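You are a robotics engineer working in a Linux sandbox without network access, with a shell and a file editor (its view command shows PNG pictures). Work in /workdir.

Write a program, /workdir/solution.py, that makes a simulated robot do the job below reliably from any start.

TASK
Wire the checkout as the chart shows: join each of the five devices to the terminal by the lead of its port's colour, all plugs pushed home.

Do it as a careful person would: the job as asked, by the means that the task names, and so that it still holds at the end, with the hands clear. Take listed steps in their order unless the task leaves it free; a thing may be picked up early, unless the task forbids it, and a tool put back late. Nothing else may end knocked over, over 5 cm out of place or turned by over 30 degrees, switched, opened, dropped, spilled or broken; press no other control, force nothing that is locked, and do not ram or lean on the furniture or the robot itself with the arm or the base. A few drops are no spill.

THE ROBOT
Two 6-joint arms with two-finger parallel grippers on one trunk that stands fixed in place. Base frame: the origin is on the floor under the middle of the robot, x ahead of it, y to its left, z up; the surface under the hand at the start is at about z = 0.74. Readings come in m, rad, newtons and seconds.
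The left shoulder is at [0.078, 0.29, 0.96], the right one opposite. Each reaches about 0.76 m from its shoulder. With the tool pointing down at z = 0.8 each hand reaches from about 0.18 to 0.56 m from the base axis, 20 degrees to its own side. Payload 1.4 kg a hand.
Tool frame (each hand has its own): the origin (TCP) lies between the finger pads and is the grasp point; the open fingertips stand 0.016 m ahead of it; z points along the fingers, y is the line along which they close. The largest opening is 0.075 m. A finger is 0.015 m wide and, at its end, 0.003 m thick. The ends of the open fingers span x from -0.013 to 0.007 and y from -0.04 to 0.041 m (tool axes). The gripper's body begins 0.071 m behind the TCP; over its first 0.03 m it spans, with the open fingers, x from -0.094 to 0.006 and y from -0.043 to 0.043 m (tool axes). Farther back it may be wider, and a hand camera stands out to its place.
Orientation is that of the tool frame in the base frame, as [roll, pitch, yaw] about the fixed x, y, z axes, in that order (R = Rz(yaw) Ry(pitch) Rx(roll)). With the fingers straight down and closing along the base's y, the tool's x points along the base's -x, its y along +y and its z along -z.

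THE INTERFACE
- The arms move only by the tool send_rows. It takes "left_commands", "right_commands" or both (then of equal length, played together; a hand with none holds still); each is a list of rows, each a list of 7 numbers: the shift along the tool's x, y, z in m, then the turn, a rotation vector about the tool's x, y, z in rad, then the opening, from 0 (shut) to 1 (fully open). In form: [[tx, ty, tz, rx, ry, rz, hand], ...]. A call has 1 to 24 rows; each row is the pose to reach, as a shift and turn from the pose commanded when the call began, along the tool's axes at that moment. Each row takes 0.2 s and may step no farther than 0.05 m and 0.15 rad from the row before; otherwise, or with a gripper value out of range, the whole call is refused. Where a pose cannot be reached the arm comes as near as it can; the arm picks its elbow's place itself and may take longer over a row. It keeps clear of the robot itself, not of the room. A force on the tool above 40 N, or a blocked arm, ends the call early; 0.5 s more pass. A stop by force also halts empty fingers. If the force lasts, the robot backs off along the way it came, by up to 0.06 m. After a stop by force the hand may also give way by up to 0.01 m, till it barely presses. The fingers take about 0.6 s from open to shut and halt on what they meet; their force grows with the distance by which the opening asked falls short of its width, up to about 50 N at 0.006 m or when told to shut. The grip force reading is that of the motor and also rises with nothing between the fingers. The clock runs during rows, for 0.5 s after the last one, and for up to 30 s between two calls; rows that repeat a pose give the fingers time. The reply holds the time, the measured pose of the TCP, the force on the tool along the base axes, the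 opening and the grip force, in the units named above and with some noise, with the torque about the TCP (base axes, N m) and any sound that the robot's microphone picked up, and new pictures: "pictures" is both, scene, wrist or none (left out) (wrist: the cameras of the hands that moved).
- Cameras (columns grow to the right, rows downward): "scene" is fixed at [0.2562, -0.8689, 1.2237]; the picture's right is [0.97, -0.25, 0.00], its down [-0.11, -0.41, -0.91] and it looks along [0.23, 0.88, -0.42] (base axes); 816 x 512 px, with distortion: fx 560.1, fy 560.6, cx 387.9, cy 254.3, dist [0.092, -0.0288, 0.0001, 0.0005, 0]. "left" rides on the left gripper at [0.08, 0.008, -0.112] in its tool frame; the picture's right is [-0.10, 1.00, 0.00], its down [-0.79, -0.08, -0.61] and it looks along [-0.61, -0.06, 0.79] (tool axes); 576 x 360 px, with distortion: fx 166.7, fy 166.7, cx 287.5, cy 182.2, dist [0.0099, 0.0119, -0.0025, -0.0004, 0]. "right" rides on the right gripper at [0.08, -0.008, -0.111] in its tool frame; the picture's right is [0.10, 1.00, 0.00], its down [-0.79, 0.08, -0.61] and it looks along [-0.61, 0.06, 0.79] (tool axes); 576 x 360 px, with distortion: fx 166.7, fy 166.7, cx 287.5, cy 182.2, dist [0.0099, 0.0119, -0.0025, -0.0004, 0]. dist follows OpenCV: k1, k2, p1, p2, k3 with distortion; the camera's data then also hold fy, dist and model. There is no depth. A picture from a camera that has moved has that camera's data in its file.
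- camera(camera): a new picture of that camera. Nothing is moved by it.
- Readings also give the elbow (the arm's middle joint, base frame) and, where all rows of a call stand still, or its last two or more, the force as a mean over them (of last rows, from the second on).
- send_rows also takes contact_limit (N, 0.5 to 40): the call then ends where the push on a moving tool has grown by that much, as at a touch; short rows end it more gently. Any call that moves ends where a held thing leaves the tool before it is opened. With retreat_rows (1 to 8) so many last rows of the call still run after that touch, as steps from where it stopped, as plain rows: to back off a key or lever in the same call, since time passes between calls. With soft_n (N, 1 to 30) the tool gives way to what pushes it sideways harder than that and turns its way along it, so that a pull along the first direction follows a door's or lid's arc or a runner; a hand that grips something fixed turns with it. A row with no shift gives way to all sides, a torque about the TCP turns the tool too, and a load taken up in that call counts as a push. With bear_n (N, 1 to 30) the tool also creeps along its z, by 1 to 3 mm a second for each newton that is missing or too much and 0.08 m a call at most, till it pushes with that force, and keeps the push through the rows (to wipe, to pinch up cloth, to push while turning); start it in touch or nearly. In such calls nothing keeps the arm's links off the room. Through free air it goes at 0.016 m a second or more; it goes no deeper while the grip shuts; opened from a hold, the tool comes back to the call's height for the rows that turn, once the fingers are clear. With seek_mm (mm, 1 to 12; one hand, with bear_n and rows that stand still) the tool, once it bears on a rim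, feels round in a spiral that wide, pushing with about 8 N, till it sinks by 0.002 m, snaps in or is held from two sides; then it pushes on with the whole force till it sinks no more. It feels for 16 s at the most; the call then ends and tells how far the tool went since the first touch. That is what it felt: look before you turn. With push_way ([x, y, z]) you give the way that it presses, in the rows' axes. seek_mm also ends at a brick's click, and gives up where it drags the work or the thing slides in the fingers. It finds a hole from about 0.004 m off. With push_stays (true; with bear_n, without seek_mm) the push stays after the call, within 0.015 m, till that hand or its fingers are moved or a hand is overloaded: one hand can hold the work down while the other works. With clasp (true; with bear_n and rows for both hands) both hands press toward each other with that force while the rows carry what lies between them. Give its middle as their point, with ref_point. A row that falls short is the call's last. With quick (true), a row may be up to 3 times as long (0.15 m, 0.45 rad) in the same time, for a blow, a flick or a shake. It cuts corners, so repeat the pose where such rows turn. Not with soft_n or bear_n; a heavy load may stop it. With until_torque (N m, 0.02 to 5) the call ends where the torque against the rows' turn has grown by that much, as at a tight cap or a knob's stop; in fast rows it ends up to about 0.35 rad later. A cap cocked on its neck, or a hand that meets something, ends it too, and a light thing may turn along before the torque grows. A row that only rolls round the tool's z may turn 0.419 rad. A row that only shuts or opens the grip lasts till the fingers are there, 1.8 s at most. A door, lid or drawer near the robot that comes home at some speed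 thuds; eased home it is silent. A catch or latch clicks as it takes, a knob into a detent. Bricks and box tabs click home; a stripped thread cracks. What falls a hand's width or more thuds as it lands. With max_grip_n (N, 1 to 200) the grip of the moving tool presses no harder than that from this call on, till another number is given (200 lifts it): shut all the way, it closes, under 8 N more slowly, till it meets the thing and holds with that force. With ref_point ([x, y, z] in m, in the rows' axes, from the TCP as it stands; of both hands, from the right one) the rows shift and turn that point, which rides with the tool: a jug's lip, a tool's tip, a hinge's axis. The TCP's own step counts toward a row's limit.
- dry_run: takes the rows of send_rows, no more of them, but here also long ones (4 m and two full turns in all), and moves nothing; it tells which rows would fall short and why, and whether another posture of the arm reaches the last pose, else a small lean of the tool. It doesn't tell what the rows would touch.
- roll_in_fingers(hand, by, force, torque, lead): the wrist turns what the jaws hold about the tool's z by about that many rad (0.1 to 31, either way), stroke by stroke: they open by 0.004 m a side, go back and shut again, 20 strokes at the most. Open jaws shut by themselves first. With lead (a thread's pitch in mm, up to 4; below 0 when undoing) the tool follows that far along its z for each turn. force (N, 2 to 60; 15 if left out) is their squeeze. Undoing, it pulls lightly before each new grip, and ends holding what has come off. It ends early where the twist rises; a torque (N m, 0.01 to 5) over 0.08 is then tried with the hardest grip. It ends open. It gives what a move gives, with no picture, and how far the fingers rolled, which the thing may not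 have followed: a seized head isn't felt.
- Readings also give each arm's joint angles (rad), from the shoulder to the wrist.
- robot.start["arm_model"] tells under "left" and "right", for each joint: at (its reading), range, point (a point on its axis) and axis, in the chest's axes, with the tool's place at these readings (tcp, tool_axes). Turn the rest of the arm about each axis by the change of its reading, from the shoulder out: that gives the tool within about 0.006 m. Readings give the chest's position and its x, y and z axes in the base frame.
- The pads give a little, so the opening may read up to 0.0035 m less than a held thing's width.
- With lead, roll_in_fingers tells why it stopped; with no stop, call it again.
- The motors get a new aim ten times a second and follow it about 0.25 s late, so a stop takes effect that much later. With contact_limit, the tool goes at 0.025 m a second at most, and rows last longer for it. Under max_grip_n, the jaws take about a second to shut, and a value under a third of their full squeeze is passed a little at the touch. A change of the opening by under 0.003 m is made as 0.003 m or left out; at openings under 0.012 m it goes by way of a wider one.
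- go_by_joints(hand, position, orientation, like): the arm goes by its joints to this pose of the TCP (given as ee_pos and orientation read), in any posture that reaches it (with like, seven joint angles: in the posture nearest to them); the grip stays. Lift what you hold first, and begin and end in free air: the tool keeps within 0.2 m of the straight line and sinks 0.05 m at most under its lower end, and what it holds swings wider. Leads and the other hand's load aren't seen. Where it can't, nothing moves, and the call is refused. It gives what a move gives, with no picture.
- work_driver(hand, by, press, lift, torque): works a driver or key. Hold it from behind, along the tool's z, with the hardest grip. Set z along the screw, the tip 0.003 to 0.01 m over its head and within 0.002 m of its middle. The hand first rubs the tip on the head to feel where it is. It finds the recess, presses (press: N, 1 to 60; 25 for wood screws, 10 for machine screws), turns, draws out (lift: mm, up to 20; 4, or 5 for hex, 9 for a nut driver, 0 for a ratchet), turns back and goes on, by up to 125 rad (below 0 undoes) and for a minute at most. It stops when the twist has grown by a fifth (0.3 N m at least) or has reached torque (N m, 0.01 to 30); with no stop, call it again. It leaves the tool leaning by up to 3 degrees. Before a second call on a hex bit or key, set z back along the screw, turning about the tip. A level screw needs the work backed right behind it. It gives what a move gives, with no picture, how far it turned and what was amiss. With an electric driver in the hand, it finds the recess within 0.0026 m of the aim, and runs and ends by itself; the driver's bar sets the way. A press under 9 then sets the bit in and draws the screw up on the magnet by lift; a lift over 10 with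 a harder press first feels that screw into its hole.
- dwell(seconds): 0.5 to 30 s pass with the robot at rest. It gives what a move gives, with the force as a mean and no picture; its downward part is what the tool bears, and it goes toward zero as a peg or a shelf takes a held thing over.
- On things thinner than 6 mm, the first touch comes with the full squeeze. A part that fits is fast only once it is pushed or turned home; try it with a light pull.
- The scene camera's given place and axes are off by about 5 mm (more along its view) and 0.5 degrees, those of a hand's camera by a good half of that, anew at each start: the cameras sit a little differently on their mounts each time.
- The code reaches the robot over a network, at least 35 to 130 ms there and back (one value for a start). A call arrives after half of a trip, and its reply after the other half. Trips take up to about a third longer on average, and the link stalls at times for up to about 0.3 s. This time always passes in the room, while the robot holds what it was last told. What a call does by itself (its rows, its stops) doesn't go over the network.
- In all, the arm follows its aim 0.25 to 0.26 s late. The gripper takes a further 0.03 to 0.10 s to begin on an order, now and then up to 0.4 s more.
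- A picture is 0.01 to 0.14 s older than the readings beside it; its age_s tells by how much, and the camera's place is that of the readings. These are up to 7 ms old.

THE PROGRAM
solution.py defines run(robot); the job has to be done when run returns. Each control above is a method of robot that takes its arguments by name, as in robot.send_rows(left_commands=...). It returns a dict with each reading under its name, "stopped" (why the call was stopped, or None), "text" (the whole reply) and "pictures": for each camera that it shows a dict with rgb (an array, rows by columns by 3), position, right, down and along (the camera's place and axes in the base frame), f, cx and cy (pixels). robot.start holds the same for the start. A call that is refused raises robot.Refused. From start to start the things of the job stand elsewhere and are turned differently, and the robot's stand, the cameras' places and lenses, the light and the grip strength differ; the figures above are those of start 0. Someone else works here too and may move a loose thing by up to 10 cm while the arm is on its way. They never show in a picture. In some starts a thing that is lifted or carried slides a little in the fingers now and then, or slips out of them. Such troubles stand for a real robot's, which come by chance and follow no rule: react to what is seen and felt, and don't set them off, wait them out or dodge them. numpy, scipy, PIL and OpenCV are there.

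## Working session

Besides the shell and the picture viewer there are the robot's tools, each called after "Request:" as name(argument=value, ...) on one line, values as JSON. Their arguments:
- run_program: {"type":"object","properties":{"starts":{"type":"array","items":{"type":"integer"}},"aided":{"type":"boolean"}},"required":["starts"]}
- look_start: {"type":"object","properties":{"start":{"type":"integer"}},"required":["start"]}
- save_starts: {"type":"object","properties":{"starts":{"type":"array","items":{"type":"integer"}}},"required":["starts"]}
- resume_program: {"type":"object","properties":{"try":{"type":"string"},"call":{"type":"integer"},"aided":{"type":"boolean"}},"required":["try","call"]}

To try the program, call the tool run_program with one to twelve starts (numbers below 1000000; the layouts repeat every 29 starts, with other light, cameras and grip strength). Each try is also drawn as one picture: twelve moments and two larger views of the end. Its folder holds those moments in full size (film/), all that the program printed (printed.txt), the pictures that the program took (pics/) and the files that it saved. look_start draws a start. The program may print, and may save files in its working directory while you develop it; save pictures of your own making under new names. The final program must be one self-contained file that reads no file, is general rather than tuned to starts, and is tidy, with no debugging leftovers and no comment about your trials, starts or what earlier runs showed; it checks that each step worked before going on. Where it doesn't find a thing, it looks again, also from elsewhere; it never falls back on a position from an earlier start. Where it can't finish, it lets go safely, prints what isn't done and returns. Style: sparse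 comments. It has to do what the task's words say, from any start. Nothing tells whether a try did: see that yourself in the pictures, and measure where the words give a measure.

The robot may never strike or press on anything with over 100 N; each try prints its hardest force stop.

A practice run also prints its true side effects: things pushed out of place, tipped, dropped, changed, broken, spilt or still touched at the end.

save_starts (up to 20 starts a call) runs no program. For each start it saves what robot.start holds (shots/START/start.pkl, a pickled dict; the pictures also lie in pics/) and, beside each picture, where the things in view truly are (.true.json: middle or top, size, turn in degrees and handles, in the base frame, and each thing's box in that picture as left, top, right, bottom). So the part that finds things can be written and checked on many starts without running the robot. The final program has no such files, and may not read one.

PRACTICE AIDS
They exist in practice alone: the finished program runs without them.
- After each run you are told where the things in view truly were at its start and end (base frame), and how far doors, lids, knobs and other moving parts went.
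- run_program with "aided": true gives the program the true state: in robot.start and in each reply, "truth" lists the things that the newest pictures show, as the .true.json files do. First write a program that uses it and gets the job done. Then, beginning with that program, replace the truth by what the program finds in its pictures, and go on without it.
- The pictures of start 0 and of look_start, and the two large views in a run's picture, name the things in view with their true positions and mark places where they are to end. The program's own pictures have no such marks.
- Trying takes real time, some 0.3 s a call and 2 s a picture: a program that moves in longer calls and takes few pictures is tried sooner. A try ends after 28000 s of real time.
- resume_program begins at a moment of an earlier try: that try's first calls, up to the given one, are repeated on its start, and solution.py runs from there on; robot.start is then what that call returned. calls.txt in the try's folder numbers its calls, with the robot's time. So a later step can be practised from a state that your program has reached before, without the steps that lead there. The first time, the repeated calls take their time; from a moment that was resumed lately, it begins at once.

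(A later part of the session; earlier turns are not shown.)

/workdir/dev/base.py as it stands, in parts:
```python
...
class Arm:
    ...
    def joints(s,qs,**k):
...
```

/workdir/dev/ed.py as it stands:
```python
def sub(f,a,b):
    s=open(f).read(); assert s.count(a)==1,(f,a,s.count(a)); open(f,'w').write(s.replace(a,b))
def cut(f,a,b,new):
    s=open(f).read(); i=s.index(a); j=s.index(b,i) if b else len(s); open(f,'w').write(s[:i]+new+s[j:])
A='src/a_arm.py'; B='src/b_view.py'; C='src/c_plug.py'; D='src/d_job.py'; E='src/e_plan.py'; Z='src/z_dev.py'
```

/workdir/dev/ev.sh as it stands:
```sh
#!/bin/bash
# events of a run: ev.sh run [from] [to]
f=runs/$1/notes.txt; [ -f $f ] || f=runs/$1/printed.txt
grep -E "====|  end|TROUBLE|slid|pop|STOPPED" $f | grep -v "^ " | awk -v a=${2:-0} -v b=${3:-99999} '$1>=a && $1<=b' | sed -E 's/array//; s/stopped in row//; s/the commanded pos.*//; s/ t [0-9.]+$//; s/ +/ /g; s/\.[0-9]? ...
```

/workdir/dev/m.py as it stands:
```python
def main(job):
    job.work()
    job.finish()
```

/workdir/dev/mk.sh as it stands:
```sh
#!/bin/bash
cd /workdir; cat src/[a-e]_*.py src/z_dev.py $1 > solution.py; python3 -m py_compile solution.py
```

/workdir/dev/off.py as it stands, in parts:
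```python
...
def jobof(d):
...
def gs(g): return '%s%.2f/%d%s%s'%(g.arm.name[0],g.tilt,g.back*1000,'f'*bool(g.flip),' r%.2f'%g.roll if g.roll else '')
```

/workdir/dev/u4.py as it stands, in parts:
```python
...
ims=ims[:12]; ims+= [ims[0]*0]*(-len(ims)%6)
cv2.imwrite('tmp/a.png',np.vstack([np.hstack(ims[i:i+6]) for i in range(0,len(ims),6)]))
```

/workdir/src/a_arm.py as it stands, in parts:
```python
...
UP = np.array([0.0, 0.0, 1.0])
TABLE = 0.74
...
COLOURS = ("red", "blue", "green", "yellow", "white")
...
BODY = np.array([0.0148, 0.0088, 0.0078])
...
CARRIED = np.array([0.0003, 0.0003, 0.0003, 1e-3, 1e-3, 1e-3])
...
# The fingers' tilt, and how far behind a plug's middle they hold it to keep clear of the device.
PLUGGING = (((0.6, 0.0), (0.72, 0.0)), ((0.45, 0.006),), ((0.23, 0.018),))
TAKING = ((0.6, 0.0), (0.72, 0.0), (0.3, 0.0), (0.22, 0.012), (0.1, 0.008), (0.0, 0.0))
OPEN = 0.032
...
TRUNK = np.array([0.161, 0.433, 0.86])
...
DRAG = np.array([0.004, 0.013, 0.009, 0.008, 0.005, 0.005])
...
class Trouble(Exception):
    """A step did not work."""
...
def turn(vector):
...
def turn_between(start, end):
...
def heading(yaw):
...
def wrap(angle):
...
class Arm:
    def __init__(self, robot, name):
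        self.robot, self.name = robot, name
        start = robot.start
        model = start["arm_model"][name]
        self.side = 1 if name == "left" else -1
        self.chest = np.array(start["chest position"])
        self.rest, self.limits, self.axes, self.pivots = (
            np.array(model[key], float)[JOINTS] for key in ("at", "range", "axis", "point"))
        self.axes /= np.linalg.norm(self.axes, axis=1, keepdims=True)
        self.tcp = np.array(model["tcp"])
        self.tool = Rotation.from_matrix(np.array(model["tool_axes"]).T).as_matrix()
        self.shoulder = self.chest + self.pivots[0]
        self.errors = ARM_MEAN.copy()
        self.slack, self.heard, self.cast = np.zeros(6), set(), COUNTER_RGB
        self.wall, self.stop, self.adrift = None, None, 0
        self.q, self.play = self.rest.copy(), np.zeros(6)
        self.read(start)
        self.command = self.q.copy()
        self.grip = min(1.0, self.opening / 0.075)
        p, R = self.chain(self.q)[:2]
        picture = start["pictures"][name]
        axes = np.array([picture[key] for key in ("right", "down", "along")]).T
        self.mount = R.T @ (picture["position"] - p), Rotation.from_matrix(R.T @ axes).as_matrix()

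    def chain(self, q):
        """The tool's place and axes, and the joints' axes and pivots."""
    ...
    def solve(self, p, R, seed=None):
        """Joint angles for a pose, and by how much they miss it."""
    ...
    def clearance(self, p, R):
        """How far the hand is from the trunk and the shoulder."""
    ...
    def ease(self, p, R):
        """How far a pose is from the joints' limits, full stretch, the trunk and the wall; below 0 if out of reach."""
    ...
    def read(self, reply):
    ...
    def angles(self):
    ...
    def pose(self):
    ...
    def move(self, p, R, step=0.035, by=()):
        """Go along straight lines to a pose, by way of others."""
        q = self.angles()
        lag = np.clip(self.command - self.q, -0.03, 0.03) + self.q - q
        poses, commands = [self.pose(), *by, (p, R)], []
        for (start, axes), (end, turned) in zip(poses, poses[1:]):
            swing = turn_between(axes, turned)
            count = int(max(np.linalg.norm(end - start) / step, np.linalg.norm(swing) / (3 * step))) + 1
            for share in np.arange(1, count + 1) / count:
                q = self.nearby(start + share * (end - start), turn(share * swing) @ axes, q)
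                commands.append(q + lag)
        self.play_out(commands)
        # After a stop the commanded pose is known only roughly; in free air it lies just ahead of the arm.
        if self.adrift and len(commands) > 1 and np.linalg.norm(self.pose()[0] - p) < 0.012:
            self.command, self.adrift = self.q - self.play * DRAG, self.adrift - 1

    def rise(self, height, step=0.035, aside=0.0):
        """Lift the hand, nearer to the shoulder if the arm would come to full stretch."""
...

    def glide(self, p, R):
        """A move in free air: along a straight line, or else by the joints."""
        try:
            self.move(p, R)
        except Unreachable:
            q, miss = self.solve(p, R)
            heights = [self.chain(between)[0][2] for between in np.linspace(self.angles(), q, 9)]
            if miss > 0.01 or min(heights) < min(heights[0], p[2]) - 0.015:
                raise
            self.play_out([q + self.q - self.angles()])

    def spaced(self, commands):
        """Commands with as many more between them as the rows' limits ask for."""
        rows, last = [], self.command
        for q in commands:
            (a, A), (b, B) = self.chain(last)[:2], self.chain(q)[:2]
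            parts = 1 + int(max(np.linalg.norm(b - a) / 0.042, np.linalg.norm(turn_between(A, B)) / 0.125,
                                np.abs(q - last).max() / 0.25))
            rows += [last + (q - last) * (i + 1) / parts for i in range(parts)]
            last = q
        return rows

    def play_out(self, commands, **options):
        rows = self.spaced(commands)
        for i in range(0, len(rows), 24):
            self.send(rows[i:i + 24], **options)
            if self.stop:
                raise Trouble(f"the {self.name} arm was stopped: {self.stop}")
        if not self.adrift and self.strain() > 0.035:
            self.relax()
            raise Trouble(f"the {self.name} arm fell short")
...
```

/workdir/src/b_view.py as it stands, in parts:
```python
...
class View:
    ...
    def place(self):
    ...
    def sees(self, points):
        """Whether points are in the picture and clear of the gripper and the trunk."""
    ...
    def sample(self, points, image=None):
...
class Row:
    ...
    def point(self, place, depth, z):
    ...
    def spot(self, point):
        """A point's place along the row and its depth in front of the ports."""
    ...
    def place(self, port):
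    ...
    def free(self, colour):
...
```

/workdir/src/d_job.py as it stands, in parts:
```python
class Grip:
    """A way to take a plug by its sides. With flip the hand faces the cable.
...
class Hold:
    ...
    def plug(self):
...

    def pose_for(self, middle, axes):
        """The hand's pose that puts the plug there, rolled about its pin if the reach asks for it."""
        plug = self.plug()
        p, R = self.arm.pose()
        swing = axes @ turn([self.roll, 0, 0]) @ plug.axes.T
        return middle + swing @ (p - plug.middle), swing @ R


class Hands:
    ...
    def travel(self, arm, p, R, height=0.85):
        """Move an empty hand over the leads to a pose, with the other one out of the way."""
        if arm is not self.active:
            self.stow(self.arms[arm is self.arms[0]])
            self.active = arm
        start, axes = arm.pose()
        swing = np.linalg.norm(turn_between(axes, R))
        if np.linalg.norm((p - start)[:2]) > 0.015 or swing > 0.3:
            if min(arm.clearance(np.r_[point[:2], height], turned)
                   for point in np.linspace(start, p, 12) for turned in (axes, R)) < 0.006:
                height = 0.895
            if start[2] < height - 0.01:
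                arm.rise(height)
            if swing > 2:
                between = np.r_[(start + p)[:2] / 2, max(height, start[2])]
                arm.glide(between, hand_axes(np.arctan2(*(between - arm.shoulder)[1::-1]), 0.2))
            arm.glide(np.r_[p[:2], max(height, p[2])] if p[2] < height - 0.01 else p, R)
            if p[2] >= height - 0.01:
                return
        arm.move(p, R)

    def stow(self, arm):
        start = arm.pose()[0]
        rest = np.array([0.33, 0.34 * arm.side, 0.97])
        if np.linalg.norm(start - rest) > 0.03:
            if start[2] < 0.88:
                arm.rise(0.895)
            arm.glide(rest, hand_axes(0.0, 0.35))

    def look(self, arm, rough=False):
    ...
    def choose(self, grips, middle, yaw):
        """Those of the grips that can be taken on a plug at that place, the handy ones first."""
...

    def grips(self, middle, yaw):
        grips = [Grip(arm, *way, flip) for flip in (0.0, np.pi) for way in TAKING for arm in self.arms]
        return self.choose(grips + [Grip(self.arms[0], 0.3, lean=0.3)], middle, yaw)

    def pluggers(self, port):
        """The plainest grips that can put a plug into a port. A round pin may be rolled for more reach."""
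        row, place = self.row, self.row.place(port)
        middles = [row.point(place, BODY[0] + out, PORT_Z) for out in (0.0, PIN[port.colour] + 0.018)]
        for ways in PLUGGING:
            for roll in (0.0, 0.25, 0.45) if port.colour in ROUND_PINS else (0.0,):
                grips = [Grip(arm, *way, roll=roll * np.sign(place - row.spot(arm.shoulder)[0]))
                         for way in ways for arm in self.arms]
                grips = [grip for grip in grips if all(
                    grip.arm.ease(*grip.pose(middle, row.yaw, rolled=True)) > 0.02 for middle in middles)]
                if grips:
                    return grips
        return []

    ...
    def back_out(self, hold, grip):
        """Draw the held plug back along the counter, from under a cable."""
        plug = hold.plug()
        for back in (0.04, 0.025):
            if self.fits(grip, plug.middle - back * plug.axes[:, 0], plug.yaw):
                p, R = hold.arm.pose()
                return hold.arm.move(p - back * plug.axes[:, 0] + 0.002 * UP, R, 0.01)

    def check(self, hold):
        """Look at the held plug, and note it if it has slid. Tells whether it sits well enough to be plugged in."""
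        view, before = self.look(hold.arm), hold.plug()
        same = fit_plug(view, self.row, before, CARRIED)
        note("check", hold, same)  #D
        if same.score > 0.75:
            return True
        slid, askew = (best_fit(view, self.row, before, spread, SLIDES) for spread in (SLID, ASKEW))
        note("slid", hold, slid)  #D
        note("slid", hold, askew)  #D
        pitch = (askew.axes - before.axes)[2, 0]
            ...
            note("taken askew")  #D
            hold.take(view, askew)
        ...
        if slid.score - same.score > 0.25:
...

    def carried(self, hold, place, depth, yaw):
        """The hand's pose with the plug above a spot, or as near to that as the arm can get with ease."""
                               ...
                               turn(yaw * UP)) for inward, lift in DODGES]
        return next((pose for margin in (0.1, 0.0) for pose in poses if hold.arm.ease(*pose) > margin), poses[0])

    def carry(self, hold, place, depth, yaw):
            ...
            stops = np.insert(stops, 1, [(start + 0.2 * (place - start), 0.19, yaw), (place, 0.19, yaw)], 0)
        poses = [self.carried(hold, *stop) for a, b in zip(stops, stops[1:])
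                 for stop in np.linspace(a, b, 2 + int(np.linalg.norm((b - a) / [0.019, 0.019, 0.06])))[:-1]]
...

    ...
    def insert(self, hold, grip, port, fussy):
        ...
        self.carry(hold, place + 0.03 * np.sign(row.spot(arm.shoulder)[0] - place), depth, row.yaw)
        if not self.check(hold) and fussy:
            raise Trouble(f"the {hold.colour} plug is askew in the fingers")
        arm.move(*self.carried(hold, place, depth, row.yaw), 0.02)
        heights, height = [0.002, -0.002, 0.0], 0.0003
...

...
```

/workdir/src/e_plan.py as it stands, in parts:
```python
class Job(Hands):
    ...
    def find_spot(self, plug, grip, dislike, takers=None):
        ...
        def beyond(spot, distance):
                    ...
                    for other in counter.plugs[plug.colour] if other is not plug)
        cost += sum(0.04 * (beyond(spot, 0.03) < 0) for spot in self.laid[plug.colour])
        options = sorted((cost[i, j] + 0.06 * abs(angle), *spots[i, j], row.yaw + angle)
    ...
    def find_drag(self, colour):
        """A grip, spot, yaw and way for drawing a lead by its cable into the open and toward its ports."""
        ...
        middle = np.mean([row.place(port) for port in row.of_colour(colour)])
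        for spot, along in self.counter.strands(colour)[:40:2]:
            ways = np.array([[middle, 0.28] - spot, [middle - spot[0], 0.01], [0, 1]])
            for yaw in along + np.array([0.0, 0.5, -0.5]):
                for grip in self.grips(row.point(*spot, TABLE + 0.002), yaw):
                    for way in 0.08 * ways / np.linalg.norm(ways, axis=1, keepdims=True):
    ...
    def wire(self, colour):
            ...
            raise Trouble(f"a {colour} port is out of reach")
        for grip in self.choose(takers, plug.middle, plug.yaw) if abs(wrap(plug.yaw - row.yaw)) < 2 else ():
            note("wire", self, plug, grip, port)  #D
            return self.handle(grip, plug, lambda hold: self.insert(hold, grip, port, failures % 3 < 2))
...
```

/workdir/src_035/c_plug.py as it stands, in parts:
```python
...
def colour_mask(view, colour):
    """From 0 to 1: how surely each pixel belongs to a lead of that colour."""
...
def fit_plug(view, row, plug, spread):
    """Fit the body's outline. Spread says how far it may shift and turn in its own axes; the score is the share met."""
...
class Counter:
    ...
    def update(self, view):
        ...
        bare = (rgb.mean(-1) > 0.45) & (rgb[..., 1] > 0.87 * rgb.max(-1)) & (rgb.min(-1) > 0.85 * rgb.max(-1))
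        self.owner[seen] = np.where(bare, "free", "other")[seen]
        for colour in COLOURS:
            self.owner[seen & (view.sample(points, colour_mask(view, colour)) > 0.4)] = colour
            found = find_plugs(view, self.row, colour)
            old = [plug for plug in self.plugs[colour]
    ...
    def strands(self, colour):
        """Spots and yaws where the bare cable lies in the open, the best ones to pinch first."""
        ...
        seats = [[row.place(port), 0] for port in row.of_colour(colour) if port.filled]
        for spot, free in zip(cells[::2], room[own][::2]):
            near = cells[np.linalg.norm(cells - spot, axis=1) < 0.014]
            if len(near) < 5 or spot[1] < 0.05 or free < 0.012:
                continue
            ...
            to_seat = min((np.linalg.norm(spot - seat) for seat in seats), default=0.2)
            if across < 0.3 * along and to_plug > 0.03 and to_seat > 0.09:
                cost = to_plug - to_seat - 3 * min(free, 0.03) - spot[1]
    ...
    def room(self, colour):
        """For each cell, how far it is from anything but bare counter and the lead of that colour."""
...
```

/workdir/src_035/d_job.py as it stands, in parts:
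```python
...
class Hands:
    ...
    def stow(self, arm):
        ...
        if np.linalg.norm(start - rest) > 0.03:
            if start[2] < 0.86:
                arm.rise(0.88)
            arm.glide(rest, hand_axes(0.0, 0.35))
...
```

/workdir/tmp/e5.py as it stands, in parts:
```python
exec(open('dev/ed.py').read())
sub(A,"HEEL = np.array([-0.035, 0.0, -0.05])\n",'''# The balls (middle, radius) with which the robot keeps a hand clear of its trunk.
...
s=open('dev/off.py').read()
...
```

```bash
cd /workdir; cat > tmp/p.py <<'E'
exec(open('dev/ed.py').read())
cut(A,"    def glide(self","    def spaced(self",'''    def glide(self, p, R):
        """A move in free air: along a straight line that bends round the trunk, or else by the joints."""
        start, axes = self.pose()
        shares = np.linspace(0, 1, 2 + int(np.linalg.norm(p - start) / 0.034))[1:-1]
        way = [(start + share * (p - start), turn(share * turn_between(axes, R)) @ axes) for share in shares]
        try:
            self.move(p, R, by=[self.dodge(*pose) for pose in way] * any(self.clearance(*pose) < 0.012 for pose in way))
        except Unreachable:
            q, miss = self.solve(p, R)
            heights = [self.chain(between)[0][2] for between in np.linspace(self.angles(), q, 9)]
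            if miss > 0.01 or min(heights) < min(heights[0], p[2]) - 0.015:
                raise
            self.play_out([q + self.q - self.angles()])
        self.astray += 0.3 * (self.chain(self.ahead())[0] - self.chain(self.command)[0] - self.astray)
        if np.linalg.norm(self.astray) > 0.0065:
            self.adrift, self.astray = 2, np.zeros(3)

    def dodge(self, p, R):
        """The pose, shifted outward and up as far as is needed to pass the trunk."""
        away = heading(np.arctan2(*(p - self.shoulder)[1::-1])) + 0.6 * UP
        for distance in np.arange(0, 0.1, 0.005):
            if self.clearance(p + distance * away, R) > 0.012:
                break
        return p + distance * away, R

    def ahead(self):
        """Where the command must be if the arm is in free air: just ahead of it, by the joints' friction."""
        return self.q - self.play * DRAG

''')
sub(A,"""        # After a stop the commanded pose is known only roughly; in free air it lies just ahead of the arm.
""","""        # After a stop the commanded pose is known only roughly.
""")
sub(A,"self.command, self.adrift = self.q - self.play * DRAG, self.adrift - 1","self.command, self.adrift = self.ahead(), self.adrift - 1")
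sub(A,"self.wall, self.stop, self.adrift = None, None, 0","self.wall, self.stop, self.adrift, self.astray = None, None, 0, np.zeros(3)")
sub(A,"((0.23, 0.018),))","((0.23, 0.018),))\nLEANING = ((0.6, 0.0), (0.3, 0.0), (0.1, 0.008), (0.0, 0.0))")
cut(D,"            if min(arm.clearance(np.r_","            if start[2] < height - 0.01:","")
sub(D,"""            if start[2] < 0.88:
                arm.rise(0.895)""","""            if start[2] < 0.86:
                arm.rise(0.88)""")
cut(D,"    def grips(self","        row, place = self.row, self.row.place(port)\n",'''    def grips(self, middle, yaw, may_lean=True):
        """All upright grips on a plug, or else those that lean away from what is in the way."""
        upright = [Grip(arm, *way, flip) for flip in (0.0, np.pi) for way in TAKING for arm in self.arms]
        leaning = [Grip(arm, *way, lean=lean) for lean in (0.3, -0.3, 0.45, -0.45) for way in LEANING for arm in self.arms]
        return self.choose(upright, middle, yaw) or self.choose(leaning * may_lean, middle, yaw)

    def pluggers(self, port, tiers=PLUGGING):
        """The plainest grips that can put a plug into a port. A round pin may be rolled for more reach."""
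''')
sub(D,"for ways in PLUGGING:","for ways in tiers:")
sub(D,"""        return next((pose for margin in (0.1, 0.0) for pose in poses if hold.arm.ease(*pose) > margin), poses[0])
""","""        return next((pose for gap, margin in ((0.015, 0.1), (0.0, 0.1), (0.0, 0.0)) for pose in poses
                     if hold.arm.clearance(*pose) > gap and hold.arm.ease(*pose) > margin), poses[0])
""")
cut(D,"        plug = hold.plug()\n        start, now = self.row.spot","        poses = [self.carried(",'''        plug, corner = hold.plug(), self.row.spot(TRUNK)[0]
        start, now = self.row.spot(plug.middle)
        stops = [(start, max(now, 0.045), yaw + wrap(plug.yaw - yaw))]
        if start > corner > place:
            stops.append((corner, 0.045, (stops[0][2] + yaw) / 2))
        if len(self.row.free(hold.colour)) == 2 and abs(place - start) > 0.15:
            stops += [(0.8 * stops[-1][0] + 0.2 * place, 0.19, yaw), (place, 0.19, yaw)]
        stops = np.array(stops + [(place, depth, yaw)])
''')
cut(D,"        view, before = self.look(hold.arm), hold.plug()","        same = fit_plug(view, self.row, before, CARRIED)","        view, before = self.look(hold.arm), hold.plug()\n")
sub(D,"""        if not self.check(hold) and fussy:
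            raise Trouble(f"the {hold.colour} plug is askew in the fingers")
""","""        if not (self.check(hold) and hold.nose() > 0.01) and fussy:
            raise Trouble(f"the {hold.colour} plug sits badly in the fingers")
""")
sub(D,"    def pose_for(self",'''    def nose(self):
        """How far the plug's body stands out before the middle of the fingertips."""
        plug, (p, R) = self.plug(), self.arm.pose()
        return BODY[0] + (plug.middle - p - 0.016 * R[:, 2]) @ plug.axes[:, 0]

    def pose_for(self''')
sub(E,"for grip in self.grips(row.point(*spot, TABLE + 0.002), yaw):","for grip in self.grips(row.point(*spot, TABLE + 0.002), yaw, False):")
sub(E,"for spot, along in self.counter.strands(colour)[:40:2]:","strands = self.counter.strands(colour)\n        for spot, along in strands[::1 + len(strands) // 25]:")
sub(E,"        cost += sum(0.04 * (beyond(spot, 0.03) < 0)","        cost += 3 * np.maximum(-beyond(row.spot(TRUNK), 0.17), 0) + (spots[..., 0] > row.spot(TRUNK)[0])\n        cost += sum(0.04 * (beyond(spot, 0.03) < 0)")
sub(E,"""        for grip in self.choose(takers, plug.middle, plug.yaw) if abs(wrap(plug.yaw - row.yaw)) < 2 else ():
""","""        grips = self.choose(takers, plug.middle, plug.yaw)
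        if not grips and any(np.linalg.norm(row.spot(plug.middle) - spot) < 0.05 for spot in self.laid[colour]):
            grips = self.choose(self.pluggers(port, PLUGGING[-1:]), plug.middle, plug.yaw)
        for grip in grips if abs(wrap(plug.yaw - row.yaw)) < 2 else ():
""")
sub(C,"for spot, free in zip(cells[::2], room[own][::2]):","bare = ndimage.uniform_filter((self.owner == \"free\").astype(float), 13)\n        for spot, free, share in zip(cells, room[own], bare[own]):")
sub(C,"if len(near) < 5 or spot[1] < 0.05 or free < 0.012:","if len(near) < 5 or spot[1] < 0.05 or free < 0.012 or share < 0.5:")
sub(C,"if across < 0.3 * along and","if across < 0.4 * along and")
E
python3 tmp/p.py; cat > dev/u13.py <<'E'
exec(open('dev/off.py').read())
for d in ('037_start7','037_start24','032_start0','032_start22'):
    job,row=jobof(d); K=job.counter
    first=[int(l.split()[0]) for l in open('runs/'+d+'/notes.txt') if ' plugs ' in l][:5]
    for c in first: K.update(row.by[c])
    bare=ndimage.uniform_filter((K.owner=='free').astype(float),13); room=K.room('yellow')
    print(d)
    for col in COLOURS:
        own=(K.owner==col)&(K.spots[...,1]>0.05); mid=np.mean([row.spot(p.middle) for p in K.plugs[col]],0); near=np.linalg.norm(K.spots-mid,axis=-1)<0.13
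        t=time.time()
        try: g,s,y,w=job.find_drag(col); x=(gs(g),s.round(3),round(y-row.yaw,2),w.round(2))
        except Trouble as e: x=e
        print('  ',col,np.percentile(bare[own&near],[5,50]).round(2),(own&~near).sum(),np.percentile(np.r_[bare[own&~near],0],[50,100]).round(2),len(K.strands(col)),x,round(time.time()-t,1))
E
python3 dev/u13.py
```

```text
037_start7
   red [0.36 0.49] 0 [0. 0.] 17 ('l0.60/0f', array([-0.019,  0.099]), np.float64(-2.94), array([0.03, 0.07])) 0.1
   blue [0.31 0.66] 0 [0. 0.] 93 ('l0.10/8f', array([0.041, 0.106]), np.float64(3.04), array([0.  , 0.08])) 0.1
   green [0.38 0.59] 0 [0. 0.] 145 ('l0.60/0f', array([0.242, 0.098]), np.float64(2.21), array([-0.08,  0.  ])) 1.0
   yellow [0.36 0.54] 38 [0.27 0.38] 9 ('l0.72/0', array([-0.412,  0.089]), np.float64(-0.82), array([0.06, 0.05])) 0.8
   white [0.49 0.8 ] 1345 [0.34 0.99] 351 ('l0.10/8', array([-0.194,  0.087]), np.float64(-2.95), array([-0.02,  0.08])) 0.4Traceback (most recent call last):
  File "/workdir/dev/u13.py", line 5, in <module>
    for c in first: K.update(row.by[c])
                             ~~~~~~^^^
KeyError: 32
```

```bash
cd /workdir; cat > dev/u14.py <<'E'
exec(open('dev/off.py').read())
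pal={'':(0,0,0),'free':(90,110,90),'other':(60,0,60),'red':(0,0,255),'blue':(255,80,0),'green':(0,255,0),'yellow':(0,230,255),'white':(255,255,255)}
ims=[]
for d in sys.argv[1:]:
    job,row=jobof(d); K=job.counter
    first=[int(l.split()[0]) for l in open('runs/'+d+'/notes.txt') if ' plugs ' in l][:5]
    for c in first:
        if c in row.by: K.update(row.by[c])
    im=np.array([[pal[o] for o in r] for r in K.owner],np.uint8)[:,::-1]; im=cv2.resize(im,(800,250),interpolation=0); cv2.putText(im,d,(300,240),0,0.5,(0,255,255)); ims.append(im)
cv2.imwrite('tmp/a.png',np.vstack([np.hstack(ims[i:i+2]) for i in range(0,len(ims),2)]))
E
python3 dev/u14.py 037_start7 037_start24 032_start0 032_start22 032_start10 032_start25
```

```text
(no output)
```

View /workdir/tmp/a.png

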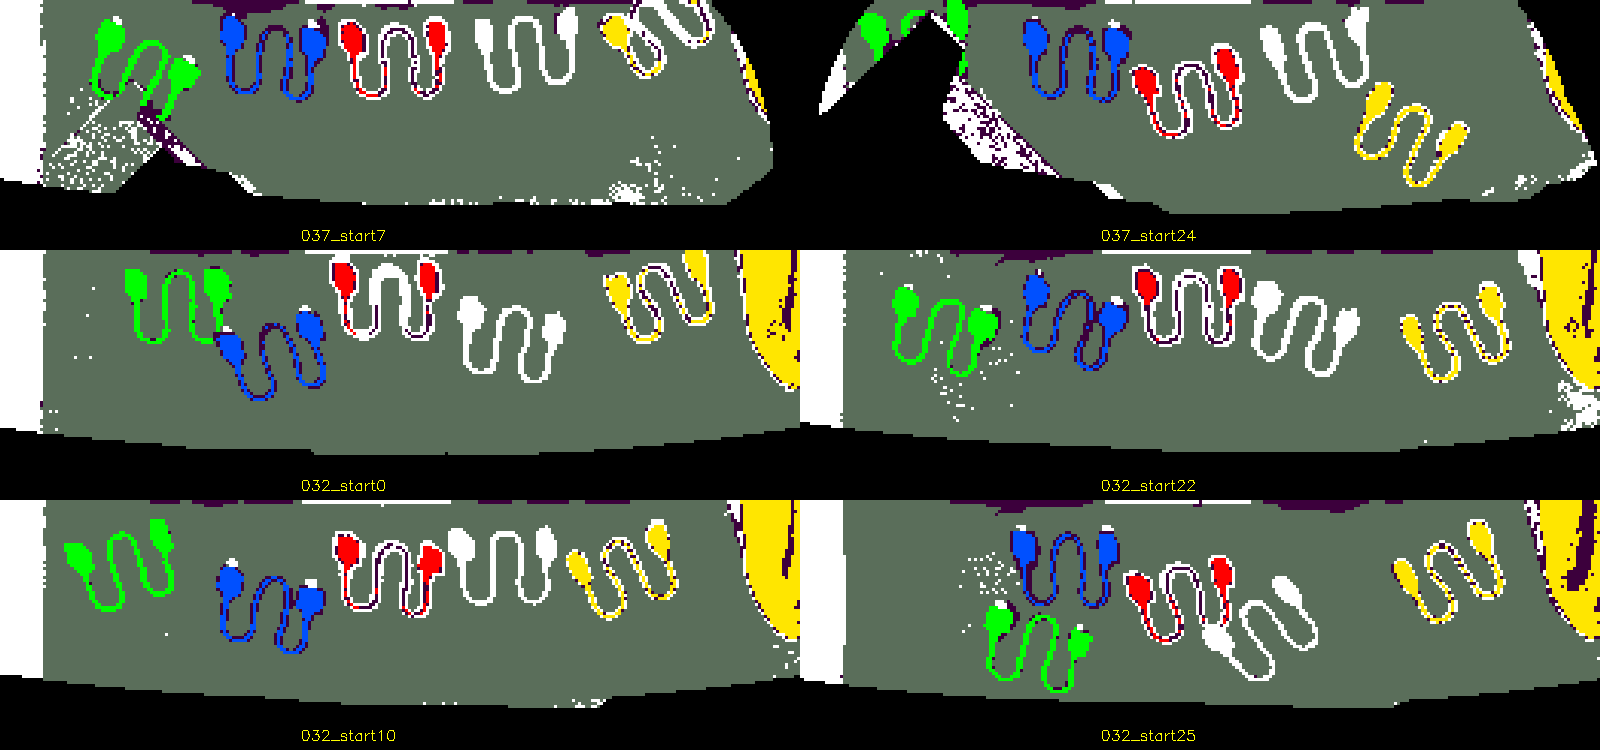

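```bash
cd /workdir; cat > tmp/p.py <<'E'
exec(open('dev/ed.py').read())
cut(C,'        self.owner[seen] = np.where(bare','            found = find_plugs','''        owner = np.where(bare, "free", "other").astype(object)
        owner[view.sample(points, colour_mask(view, "white")) > 0.8] = "white"
        for colour in COLOURS[:4]:
            core = view.sample(points, colour_mask(view, colour)) > 0.2
            owner[core | ndimage.binary_dilation(core, np.ones((3, 3))) & np.isin(owner, ("other", "white"))] = colour
        # What is wider than a plug is no part of a lead.
        bulky = ndimage.minimum_filter((owner != "free") & view.sees(points), 9)
        owner[ndimage.maximum_filter(bulky, 15) & (owner != "free")] = "other"
        self.owner[seen] = owner[seen]
        for colour in COLOURS:
''')
sub(C,"or share < 0.5:","or share < 0.42:")
E
python3 tmp/p.py; python3 dev/u14.py 037_start7 037_start24 032_start0 032_start22 032_start10 032_start25 032_start3 032_start14
```

```text
(no output)
```

View /workdir/tmp/a.png

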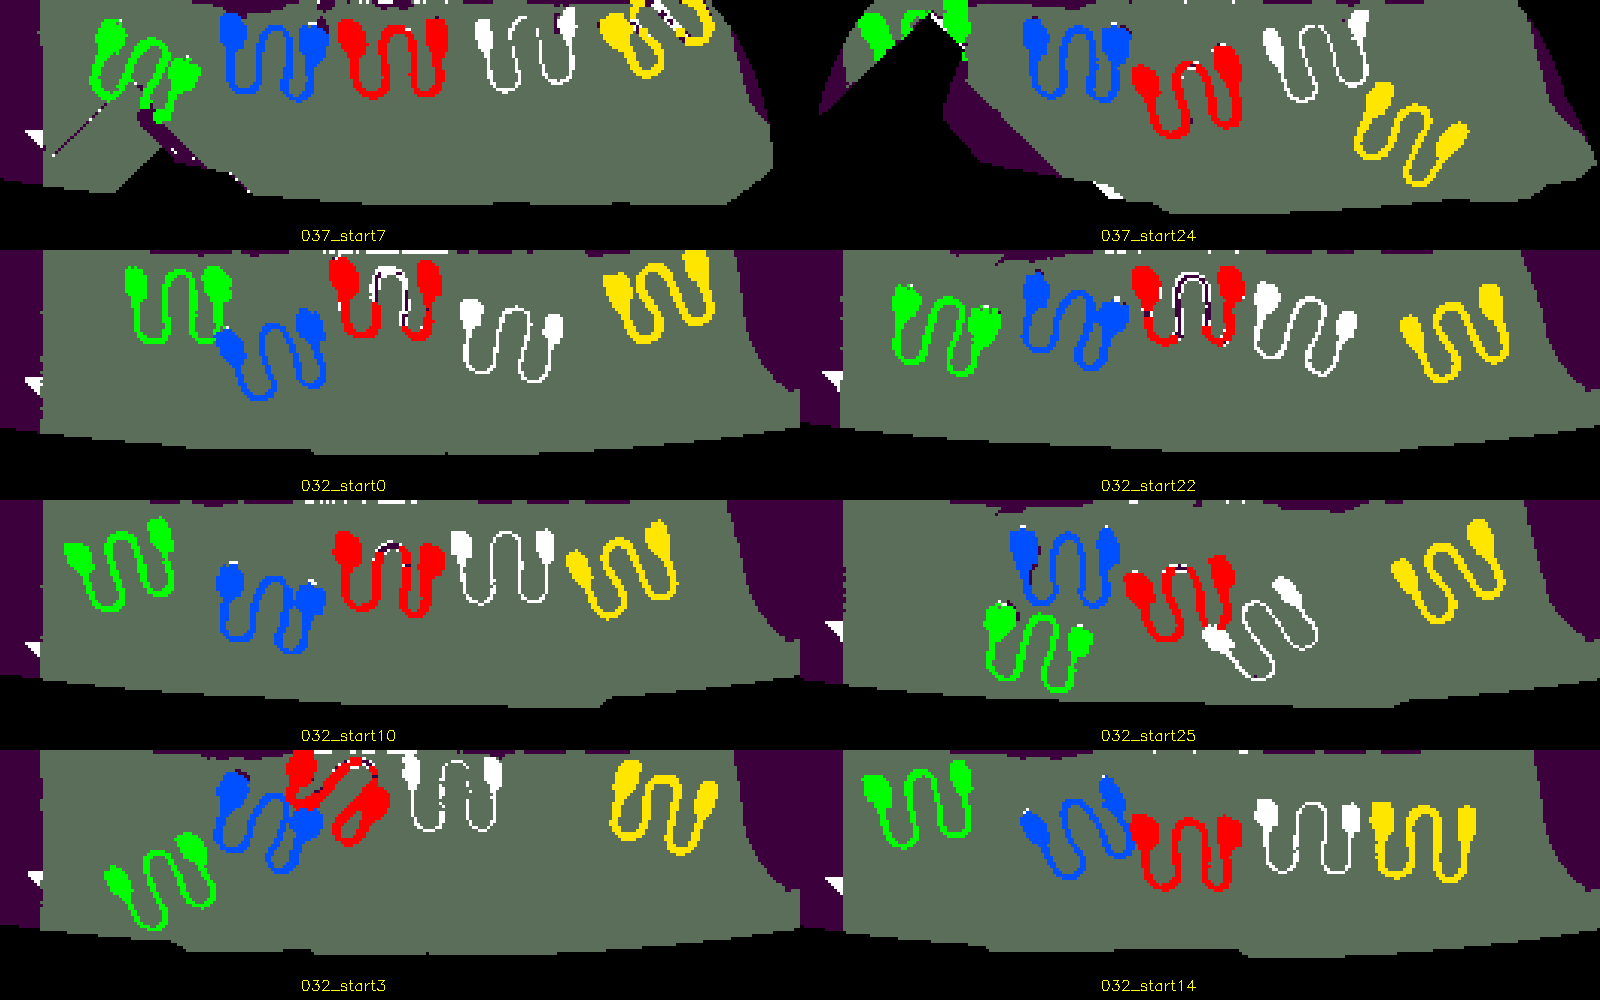

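```bash
cd /workdir; cat > tmp/p.py <<'E'
exec(open('dev/ed.py').read())
sub(C,"colour_mask(view, colour)) > 0.2\n","colour_mask(view, colour)) > 0.1\n")
sub(C,"        bare = ndimage.uniform_filter((self.owner == \"free\").astype(float), 13)\n        for spot, free, share in zip(cells, room[own], bare[own]):","        for spot, free in zip(cells, room[own]):")
sub(C,"if len(near) < 5 or spot[1] < 0.05 or free < 0.012 or share < 0.42:","if len(near) < 5 or spot[1] < 0.05 or free < 0.012 or any(\n                    np.linalg.norm(near.mean(0) - strand[1]) < 0.007 for strand in found):")
sub(E,"strands = self.counter.strands(colour)\n        for spot, along in strands[::1 + len(strands) // 25]:","for spot, along in self.counter.strands(colour):")
E
python3 tmp/p.py; sed -i 's/for c in first: K.update(row.by\[c\])/[K.update(row.by[c]) for c in first if c in row.by]/' dev/u13.py; python3 dev/u13.py | sed -E 's/\[[^]]*\] [0-9]+ \[[^]]*\]//; s/array|np.float64//g'; dev/mk.sh dev/m.py
```

```text
037_start7
   red  31 ('l0.60/0f', ([-0.02,  0.1 ]), (-2.95), ([0.08, 0.01])) 0.2
   blue  32 ('l0.10/8f', ([0.042, 0.112]), (3.03), ([0.  , 0.08])) 0.2
   green  37 ('l0.00/0f', ([0.22, 0.12]), (2.83), ([-0.08,  0.  ])) 0.7
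   yellow  16 ('l0.60/0', ([-0.392,  0.09 ]), (-1.69), ([0.06, 0.05])) 0.5
   white  25 ('l0.00/0', ([-0.195,  0.09 ]), (-3.03), ([-0.02,  0.08])) 0.1
037_start24
   red  38 ('l0.10/8f', ([-0.029,  0.149]), (-2.93), ([0.08, 0.01])) 0.4
   blue  32 ('l0.00/0f', ([0.025, 0.119]), (2.72), ([0.  , 0.08])) 0.2
   green  3 the green lead is out of reach 1.0
   yellow  38 ('r0.60/0f', ([-0.402,  0.22 ]), (2.6), ([0.08, 0.02])) 0.3
   white  33 ('l0.10/8', ([-0.198,  0.095]), (-2.9), ([-0.02,  0.08])) 0.1
032_start0
   red  26 ('r0.60/0f', ([-0.07 ,  0.096]), (3.06), ([0.06, 0.06])) 0.2
   blue  38 ('l0.60/0f', ([0.179, 0.159]), (-2.95), ([-0.08,  0.02])) 0.3
   green  30 ('l0.60/0f', ([0.31 , 0.104]), (-2.82), ([-0.07,  0.03])) 0.2
   yellow  26 ('r0.60/0f', ([-0.331,  0.084]), (-2.91), ([0.06, 0.05])) 0.1
   white  38 ('r0.60/0f', ([-0.229,  0.146]), (3.04), ([0.08, 0.02])) 0.2
032_start22
   red  28 ('l0.60/0f', ([0.131, 0.1  ]), (-2.95), ([0.03, 0.07])) 0.2
   blue  37 ('l0.60/0f', ([0.194, 0.142]), (2.7), ([0.08, 0.02])) 0.3
   green  39 ('l0.60/0f', ([0.363, 0.147]), (2.85), ([-0.07,  0.03])) 0.2
   yellow  35 ('r0.60/0f', ([-0.23 ,  0.144]), (-2.78), ([0.07, 0.04])) 0.2
   white  41 ('r0.60/0f', ([-0.118,  0.125]), (2.86), ([0.07, 0.03])) 0.3
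```

Request:
run_program(starts=[7,24], aided=true)

```text
start 7: the program ran to its end; ended at 1404 s after 1186 calls; force stops 3, the hardest at 67 N; side effects: none; picture: runs/038_start7/film.png
truly, at the start (base frame, m): blue lead middle [0.284, 0.407, 0.743]; blue plug middle [0.28, 0.472, 0.748], turned -52.0 degrees; blue plug middle [0.346, 0.386, 0.748], turned -52.0 degrees; red lead middle [0.401, 0.29, 0.743]; red plug middle [0.386, 0.353, 0.748], turned -44.0 degrees; red plug middle [0.464, 0.279, 0.748], turned -43.0 degrees; green lead middle [0.147, 0.518, 0.743]; green plug middle [0.164, 0.58, 0.748], turned -72.0 degrees; green plug middle [0.197, 0.477, 0.748], turned -72.0 degrees; yellow lead middle [0.678, 0.075, 0.743]; yellow plug middle [0.632, 0.12, 0.748], turned -13.0 degrees; yellow plug middle [0.738, 0.1, 0.748], turned -9.0 degrees; white lead middle [0.53, 0.177, 0.743]; white plug middle [0.509, 0.238, 0.748], turned -37.0 degrees; white plug middle [0.596, 0.173, 0.748], turned -37.0 degrees; wiring chart middle [0.624, 0.553, 0.873], turned -48.0 degrees
truly, at the end (base frame, m): blue lead middle [0.3, 0.411, 0.765]; blue plug middle [0.259, 0.533, 0.774], turned -41.0 degrees; blue plug middle [0.407, 0.385, 0.775], turned -42.0 degrees; red lead middle [0.303, 0.363, 0.759]; red plug middle [0.25, 0.298, 0.749], turned 96.0 degrees; red plug middle [0.38, 0.411, 0.774], turned -45.0 degrees; green lead middle [0.466, 0.27, 0.761]; green plug middle [0.456, 0.334, 0.774], turned -45.0 degrees; green plug middle [0.533, 0.257, 0.774], turned -45.0 degrees; yellow lead middle [0.477, 0.247, 0.765]; yellow plug middle [0.431, 0.36, 0.774], turned -44.0 degrees; yellow plug middle [0.589, 0.201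, 0.774], turned -46.0 degrees; white lead middle [0.532, 0.192, 0.766]; white plug middle [0.483, 0.31, 0.774], turned -44.0 degrees; white plug middle [0.648, 0.146, 0.774], turned -45.0 degrees; wiring chart middle [0.624, 0.553, 0.873], turned -48.0 degrees
A look at the counter failed: a part of the counter is out of sight
A look at the counter failed: a part of the counter is out of sight
A look at the counter failed: a part of the counter is out of sight
A look at the counter failed: a part of the counter is out of sight
A look at the counter failed: a part of the counter is out of sight
Not wired: the red lead.
cpu 95.56498828 FILLED 9 {'red': 11, 'blue': 3, 'green': 0, 'yellow': 1, 'white': 0}

start 24: the program ran to its end; ended at 39 s after 24 calls; force stops 0; side effects: none; picture: runs/038_start24/film.png
truly, at the start (base frame, m): blue lead middle [0.251, 0.365, 0.743]; blue plug middle [0.243, 0.429, 0.748], turned -49.0 degrees; blue plug middle [0.314, 0.348, 0.748], turned -49.0 degrees; red lead middle [0.331, 0.223, 0.743]; red plug middle [0.305, 0.283, 0.748], turned -34.0 degrees; red plug middle [0.395, 0.223, 0.748], turned -34.0 degrees; green lead middle [0.122, 0.524, 0.743]; green plug middle [0.102, 0.585, 0.748], turned -39.0 degrees; green plug middle [0.186, 0.517, 0.748], turned -39.0 degrees; yellow lead middle [0.481, -0.008, 0.743]; yellow plug middle [0.499, 0.053, 0.748], turned -74.0 degrees; yellow plug middle [0.528, -0.051, 0.748], turned -74.0 degrees; white lead middle [0.483, 0.141, 0.743]; white plug middle [0.454, 0.199, 0.748], turned -29.0 degrees; white plug middle [0.549, 0.147, 0.748], turned -29.0 degrees; wiring chart middle [0.584, 0.541, 0.873], turned -46.0 degrees
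truly, at the end (base frame, m): blue lead middle [0.251, 0.365, 0.743]; blue plug middle [0.243, 0.429, 0.748], turned -49.0 degrees; blue plug middle [0.314, 0.348, 0.748], turned -49.0 degrees; red lead middle [0.331, 0.223, 0.743]; red plug middle [0.305, 0.283, 0.748], turned -34.0 degrees; red plug middle [0.395, 0.223, 0.748], turned -34.0 degrees; green lead middle [0.122, 0.524, 0.743]; green plug middle [0.102, 0.585, 0.748], turned -39.0 degrees; green plug middle [0.186, 0.517, 0.748], turned -39.0 degrees; yellow lead middle [0.481, -0.008, 0.743]; yellow plug middle [0.499, 0.053, 0.748], turned -74.0 degrees; yellow plug middle [0.528, -0.051, 0.748], turned -74.0 degrees; white lead middle [0.483, 0.141, 0.743]; white plug middle [0.454, 0.199, 0.748], turned -29.0 degrees; white plug middle [0.549, 0.147, 0.748], turned -29.0 degrees; wiring chart middle [0.584, 0.541, 0.873], turned -46.0 degrees
CRASH Trouble('the left arm was stopped: a pose was out of reach')
cpu 3.406265845 FILLED 0 {'red': 0, 'blue': 0, 'green': 0, 'yellow': 0, 'white': 0}
```

```bash
cd /workdir; sed -i 's/s\/\\.\[0-9\]?(\[\] ,\])\/\\1\/g/s\/([0-9]{2}|[[ (-][1-9])\\.[0-9]?([] ,])\/\\1\\2\/g/' dev/ev.sh; dev/ev.sh 038_start7 | uniq | grep -v "slid true" | head -90; echo; dev/ev.sh 038_start24; tail -22 runs/038_start24/notes.txt | grep -v "^  *\^" | cut -c1-120 | tail -14;  python3 dev/u8.py 038_start24 24
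```

```text
38 shift red [-125 49] 3 left 0.6 -> (([-68, 112 ]), 0)
63 shift yellow [-356 43] 33 left 0.6 l -> (([-356, 144 ]), 0)
100 wire white [-187 48] 10 left 0.6 -> -117.7
133 end [13 0.1 1] [-0.1 -0.6 0.6] [483 311 774] -45 90
138 wire white [-223 62] -26 left 0.6 r -> -351.1
172 end [16 0.6 0.5] [-10 -9 0.2] [648 146 774] -45 89
175 shift blue [32 59 ] -7 left 0.6 -> (([-116, 80 ]), 0)
202 shift blue [29 92] 14 left 0.6 -> (([-100, 192 ]), 0)
228 wire red [-42 80] -86 left 0.6 -> 97.0
231 wire red [-37 78] -58 left 0.6 -> 97.0
262 end [7 0. 1] [-0.5 0.1 0.1] [330 461 774] -45 90
267 wire red [-16 111] -60 left 0.6 -> 25.7
301 end [10 0.3 -0.2] [-0.5 -0.2 0.3] [380 411 774] -45 91
304 shift blue [-106 110] 73 left 0.6 f -> (([-228, 160 ]), 29)
345 shift yellow [-359 138] 13 right 0.6 -> (([-164, 128 ]), 0)
375 wire yellow [-188 131] -19 left 0.6 -> -47.6
413 TROUBLE the yellow plug sits badly in the fingers
416 wire yellow [-211 204] -48 left 0.6 -> -272.3
447 end [14 1. -1 ] [-0.2 -0. 0.2] [590 201 774] -45 90
452 wire yellow [-117 107] 27 left 0.6 -> -47.2
485 end [10 0.1 0.5] [-1 0.2 -0.3] [430 360 774] -45 89
488 shift green [199 98 ] -27 left 0.1 -> (([-68, 96 ]), 0)
525 wire green [-68 116] 4 left 0.6 -> -192.3
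563 end [10 0.9 -0.3] [-0.7 -0.1 0.5] [533 257 774] -45 91
568 wire green [-57 117] 57 left 0.23 -> -83.4
600 end [9 0.4 1] [-0.3 0.1 0. ] [456 334 775] -45 88
603 wire blue [-138 202] -21 left 0.23 -> 198.1
637 end [14 -1 2. ] [-0.3 -0. -0.1] [259 534 774] -44 90
642 shift blue [67 125] -63 left 0.0 -> (([43, 112 ]), 29)
676 shift blue [66 81] -42 left 0.1 -> (([43, 112 ]), 29)
701 ['heard: pop']
722 wire white [-351 16] 0 left 0.6 r -> -351.6
736 end [13 0.1 -0.1] [-11 -9 0.3] [648 146 774] -45 89
741 shift blue [57 102] -29 left 0.1 -> (([11, 112 ]), 29)
752 STOPPED 2 (left hand): the force on the tool passed its limit a
755 TROUBLE the left arm was stopped: 2 (left hand): the force on the tool passed its limit at 40 N (the readi
757 shift blue [58 116] -52 left 0.1 -> (([43, 112 ]), 29)
793 shift blue [54 109] -31 left 0.1 -> (([27, 80 ]), 0)
839 wire blue [26 76] -17 left 0.6 -> -10.7
854 STOPPED 3 (left hand): the force on the tool passed its limit a
857 TROUBLE the left arm was stopped: 3 (left hand): the force on the tool passed its limit at 67 N (the readi
857 shift red [70 140] 116 left 0.1 f -> (([27, 128 ]), 29)
860 TROUBLE the red plug is not where it was seen
863 shift red [114 92] 87 left 0.3 -> (([11, 96 ]), 0)
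879 TROUBLE the red plug was not gripped squarely
884 drag red left 0.0 [0.0806 0.0843] -1.63 [-0.0079 0.0796]
903 shift blue [45 100] -24 left 0.1 -> (([27, 80 ]), 0)
914 STOPPED 2 (left hand): the force on the tool passed its limit a
917 TROUBLE the left arm was stopped: 2 (left hand): the force on the tool passed its limit at 40 N (the readi
922 wire blue [59 40] -11 left 0.72 -> -10.6
956 end [14 0.3 0.2] [0.5 0.4 0.7] [407 387 774] -45 90
959 shift red [121 119] 93 left 0.6 f -> (([-276, 224 ]), 0)
962 TROUBLE the red plug is not where it was seen
965 shift red [45 181] 165 left 0.0 f -> (([123, 96 ]), 57)
980 TROUBLE the red plug was not gripped squarely
984 drag red left 0.0 [0.0375 0.1501] 3.51 [0.0143 0.0787]
1000 TROUBLE the red plug cannot be moved
1002 drag red left 0.0 [0.0343 0.1486] -2.27 [0. 0.08]
1017 TROUBLE the red plug cannot be moved
1019 drag red left 0.0 [0.0345 0.1564] 3.87 [0. 0.08]
1034 wire red [25 14] 0 left 0.6 -> 25.4
1050 ['heard: pop']
1065 wire red [-69 176] -5 left 0.6 -> 25.3
1090 taken slid
1110 end [10 -0.2 -0. ] [0.2 0.1 0.3] [380 411 774] -45 90
1115 TROUBLE the red plug cannot be moved
1117 drag red left 0.0 [0.0636 0.1569] 3.48 [-0.0197 0.0775]
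1133 shift red [42 198] 169 left 0.0 f -> (([123, 96 ]), 57)
1148 TROUBLE the red plug was not gripped squarely
1151 TROUBLE the red plug cannot be moved
1153 drag red left 0.0 [0.0408 0.1634] 3.71 [0. 0.08]
1168 TROUBLE the red plug cannot be moved
1170 drag red left 0.0 [0.0387 0.156 ] -2.36 [0. 0.08]
1185 TROUBLE the red plug cannot be moved

24 STOPPED short row 11 (row 11: the arm would meet the robot's body; short by 0.019 m and 0.035 rad)
    ~~~~~~~~~~~^^^^^^^^^^^^^^^^^^^^^^^^^
  File "solution.py", line 969, in travel
    arm.glide(np.r_[p[:2], max(height, p[2])] if p[2] < height - 0.01 else p, R)
    ~~~~~~~~~^^^^^^^^^^^^^^^^^^^^^^^^^^^^^^^^^^^^^^^^^^^^^^^^^^^^^^^^^^^^^^^^^^^
  File "solution.py", line 269, in glide
    self.move(p, R, by=[self.dodge(*pose) for pose in way] * any(self.clearance(*pose) < 0.012 for pose in way))
    ~~~~~~~~~^^^^^^^^^^^^^^^^^^^^^^^^^^^^^^^^^^^^^^^^^^^^^^^^^^^^^^^^^^^^^^^^^^^^^^^^^^^^^^^^^^^^^^^^^^^^^^^^^^^
  File "solution.py", line 248, in move
    self.play_out(commands)
    ~~~~~~~~~~~~~^^^^^^^^^^
  File "solution.py", line 308, in play_out
    raise Trouble(f"the {self.name} arm was stopped: {self.stop}")
<run_path>.Trouble: the left arm was stopped: a pose was out of reach

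24 14 from [-0.0191  0.0963] z0.818 tilt 0.60 yaw -0.27 clear 18 
    at [0.2006 0.0624] z0.839 tilt 0.51 yaw 0.08 clear 11 [-0.99 -0.37  2.75  0.26  1.52 -0.09] 
    to~ [0.2767 0.0949] z0.818 tilt 0.47 yaw 0.22 clear 12 [-1.43 -0.26  2.77  0.19  1.39 -0.36] row 11 (row 11: the arm would meet the robot's body; short by 0.019 m and 0.035 rad)
```

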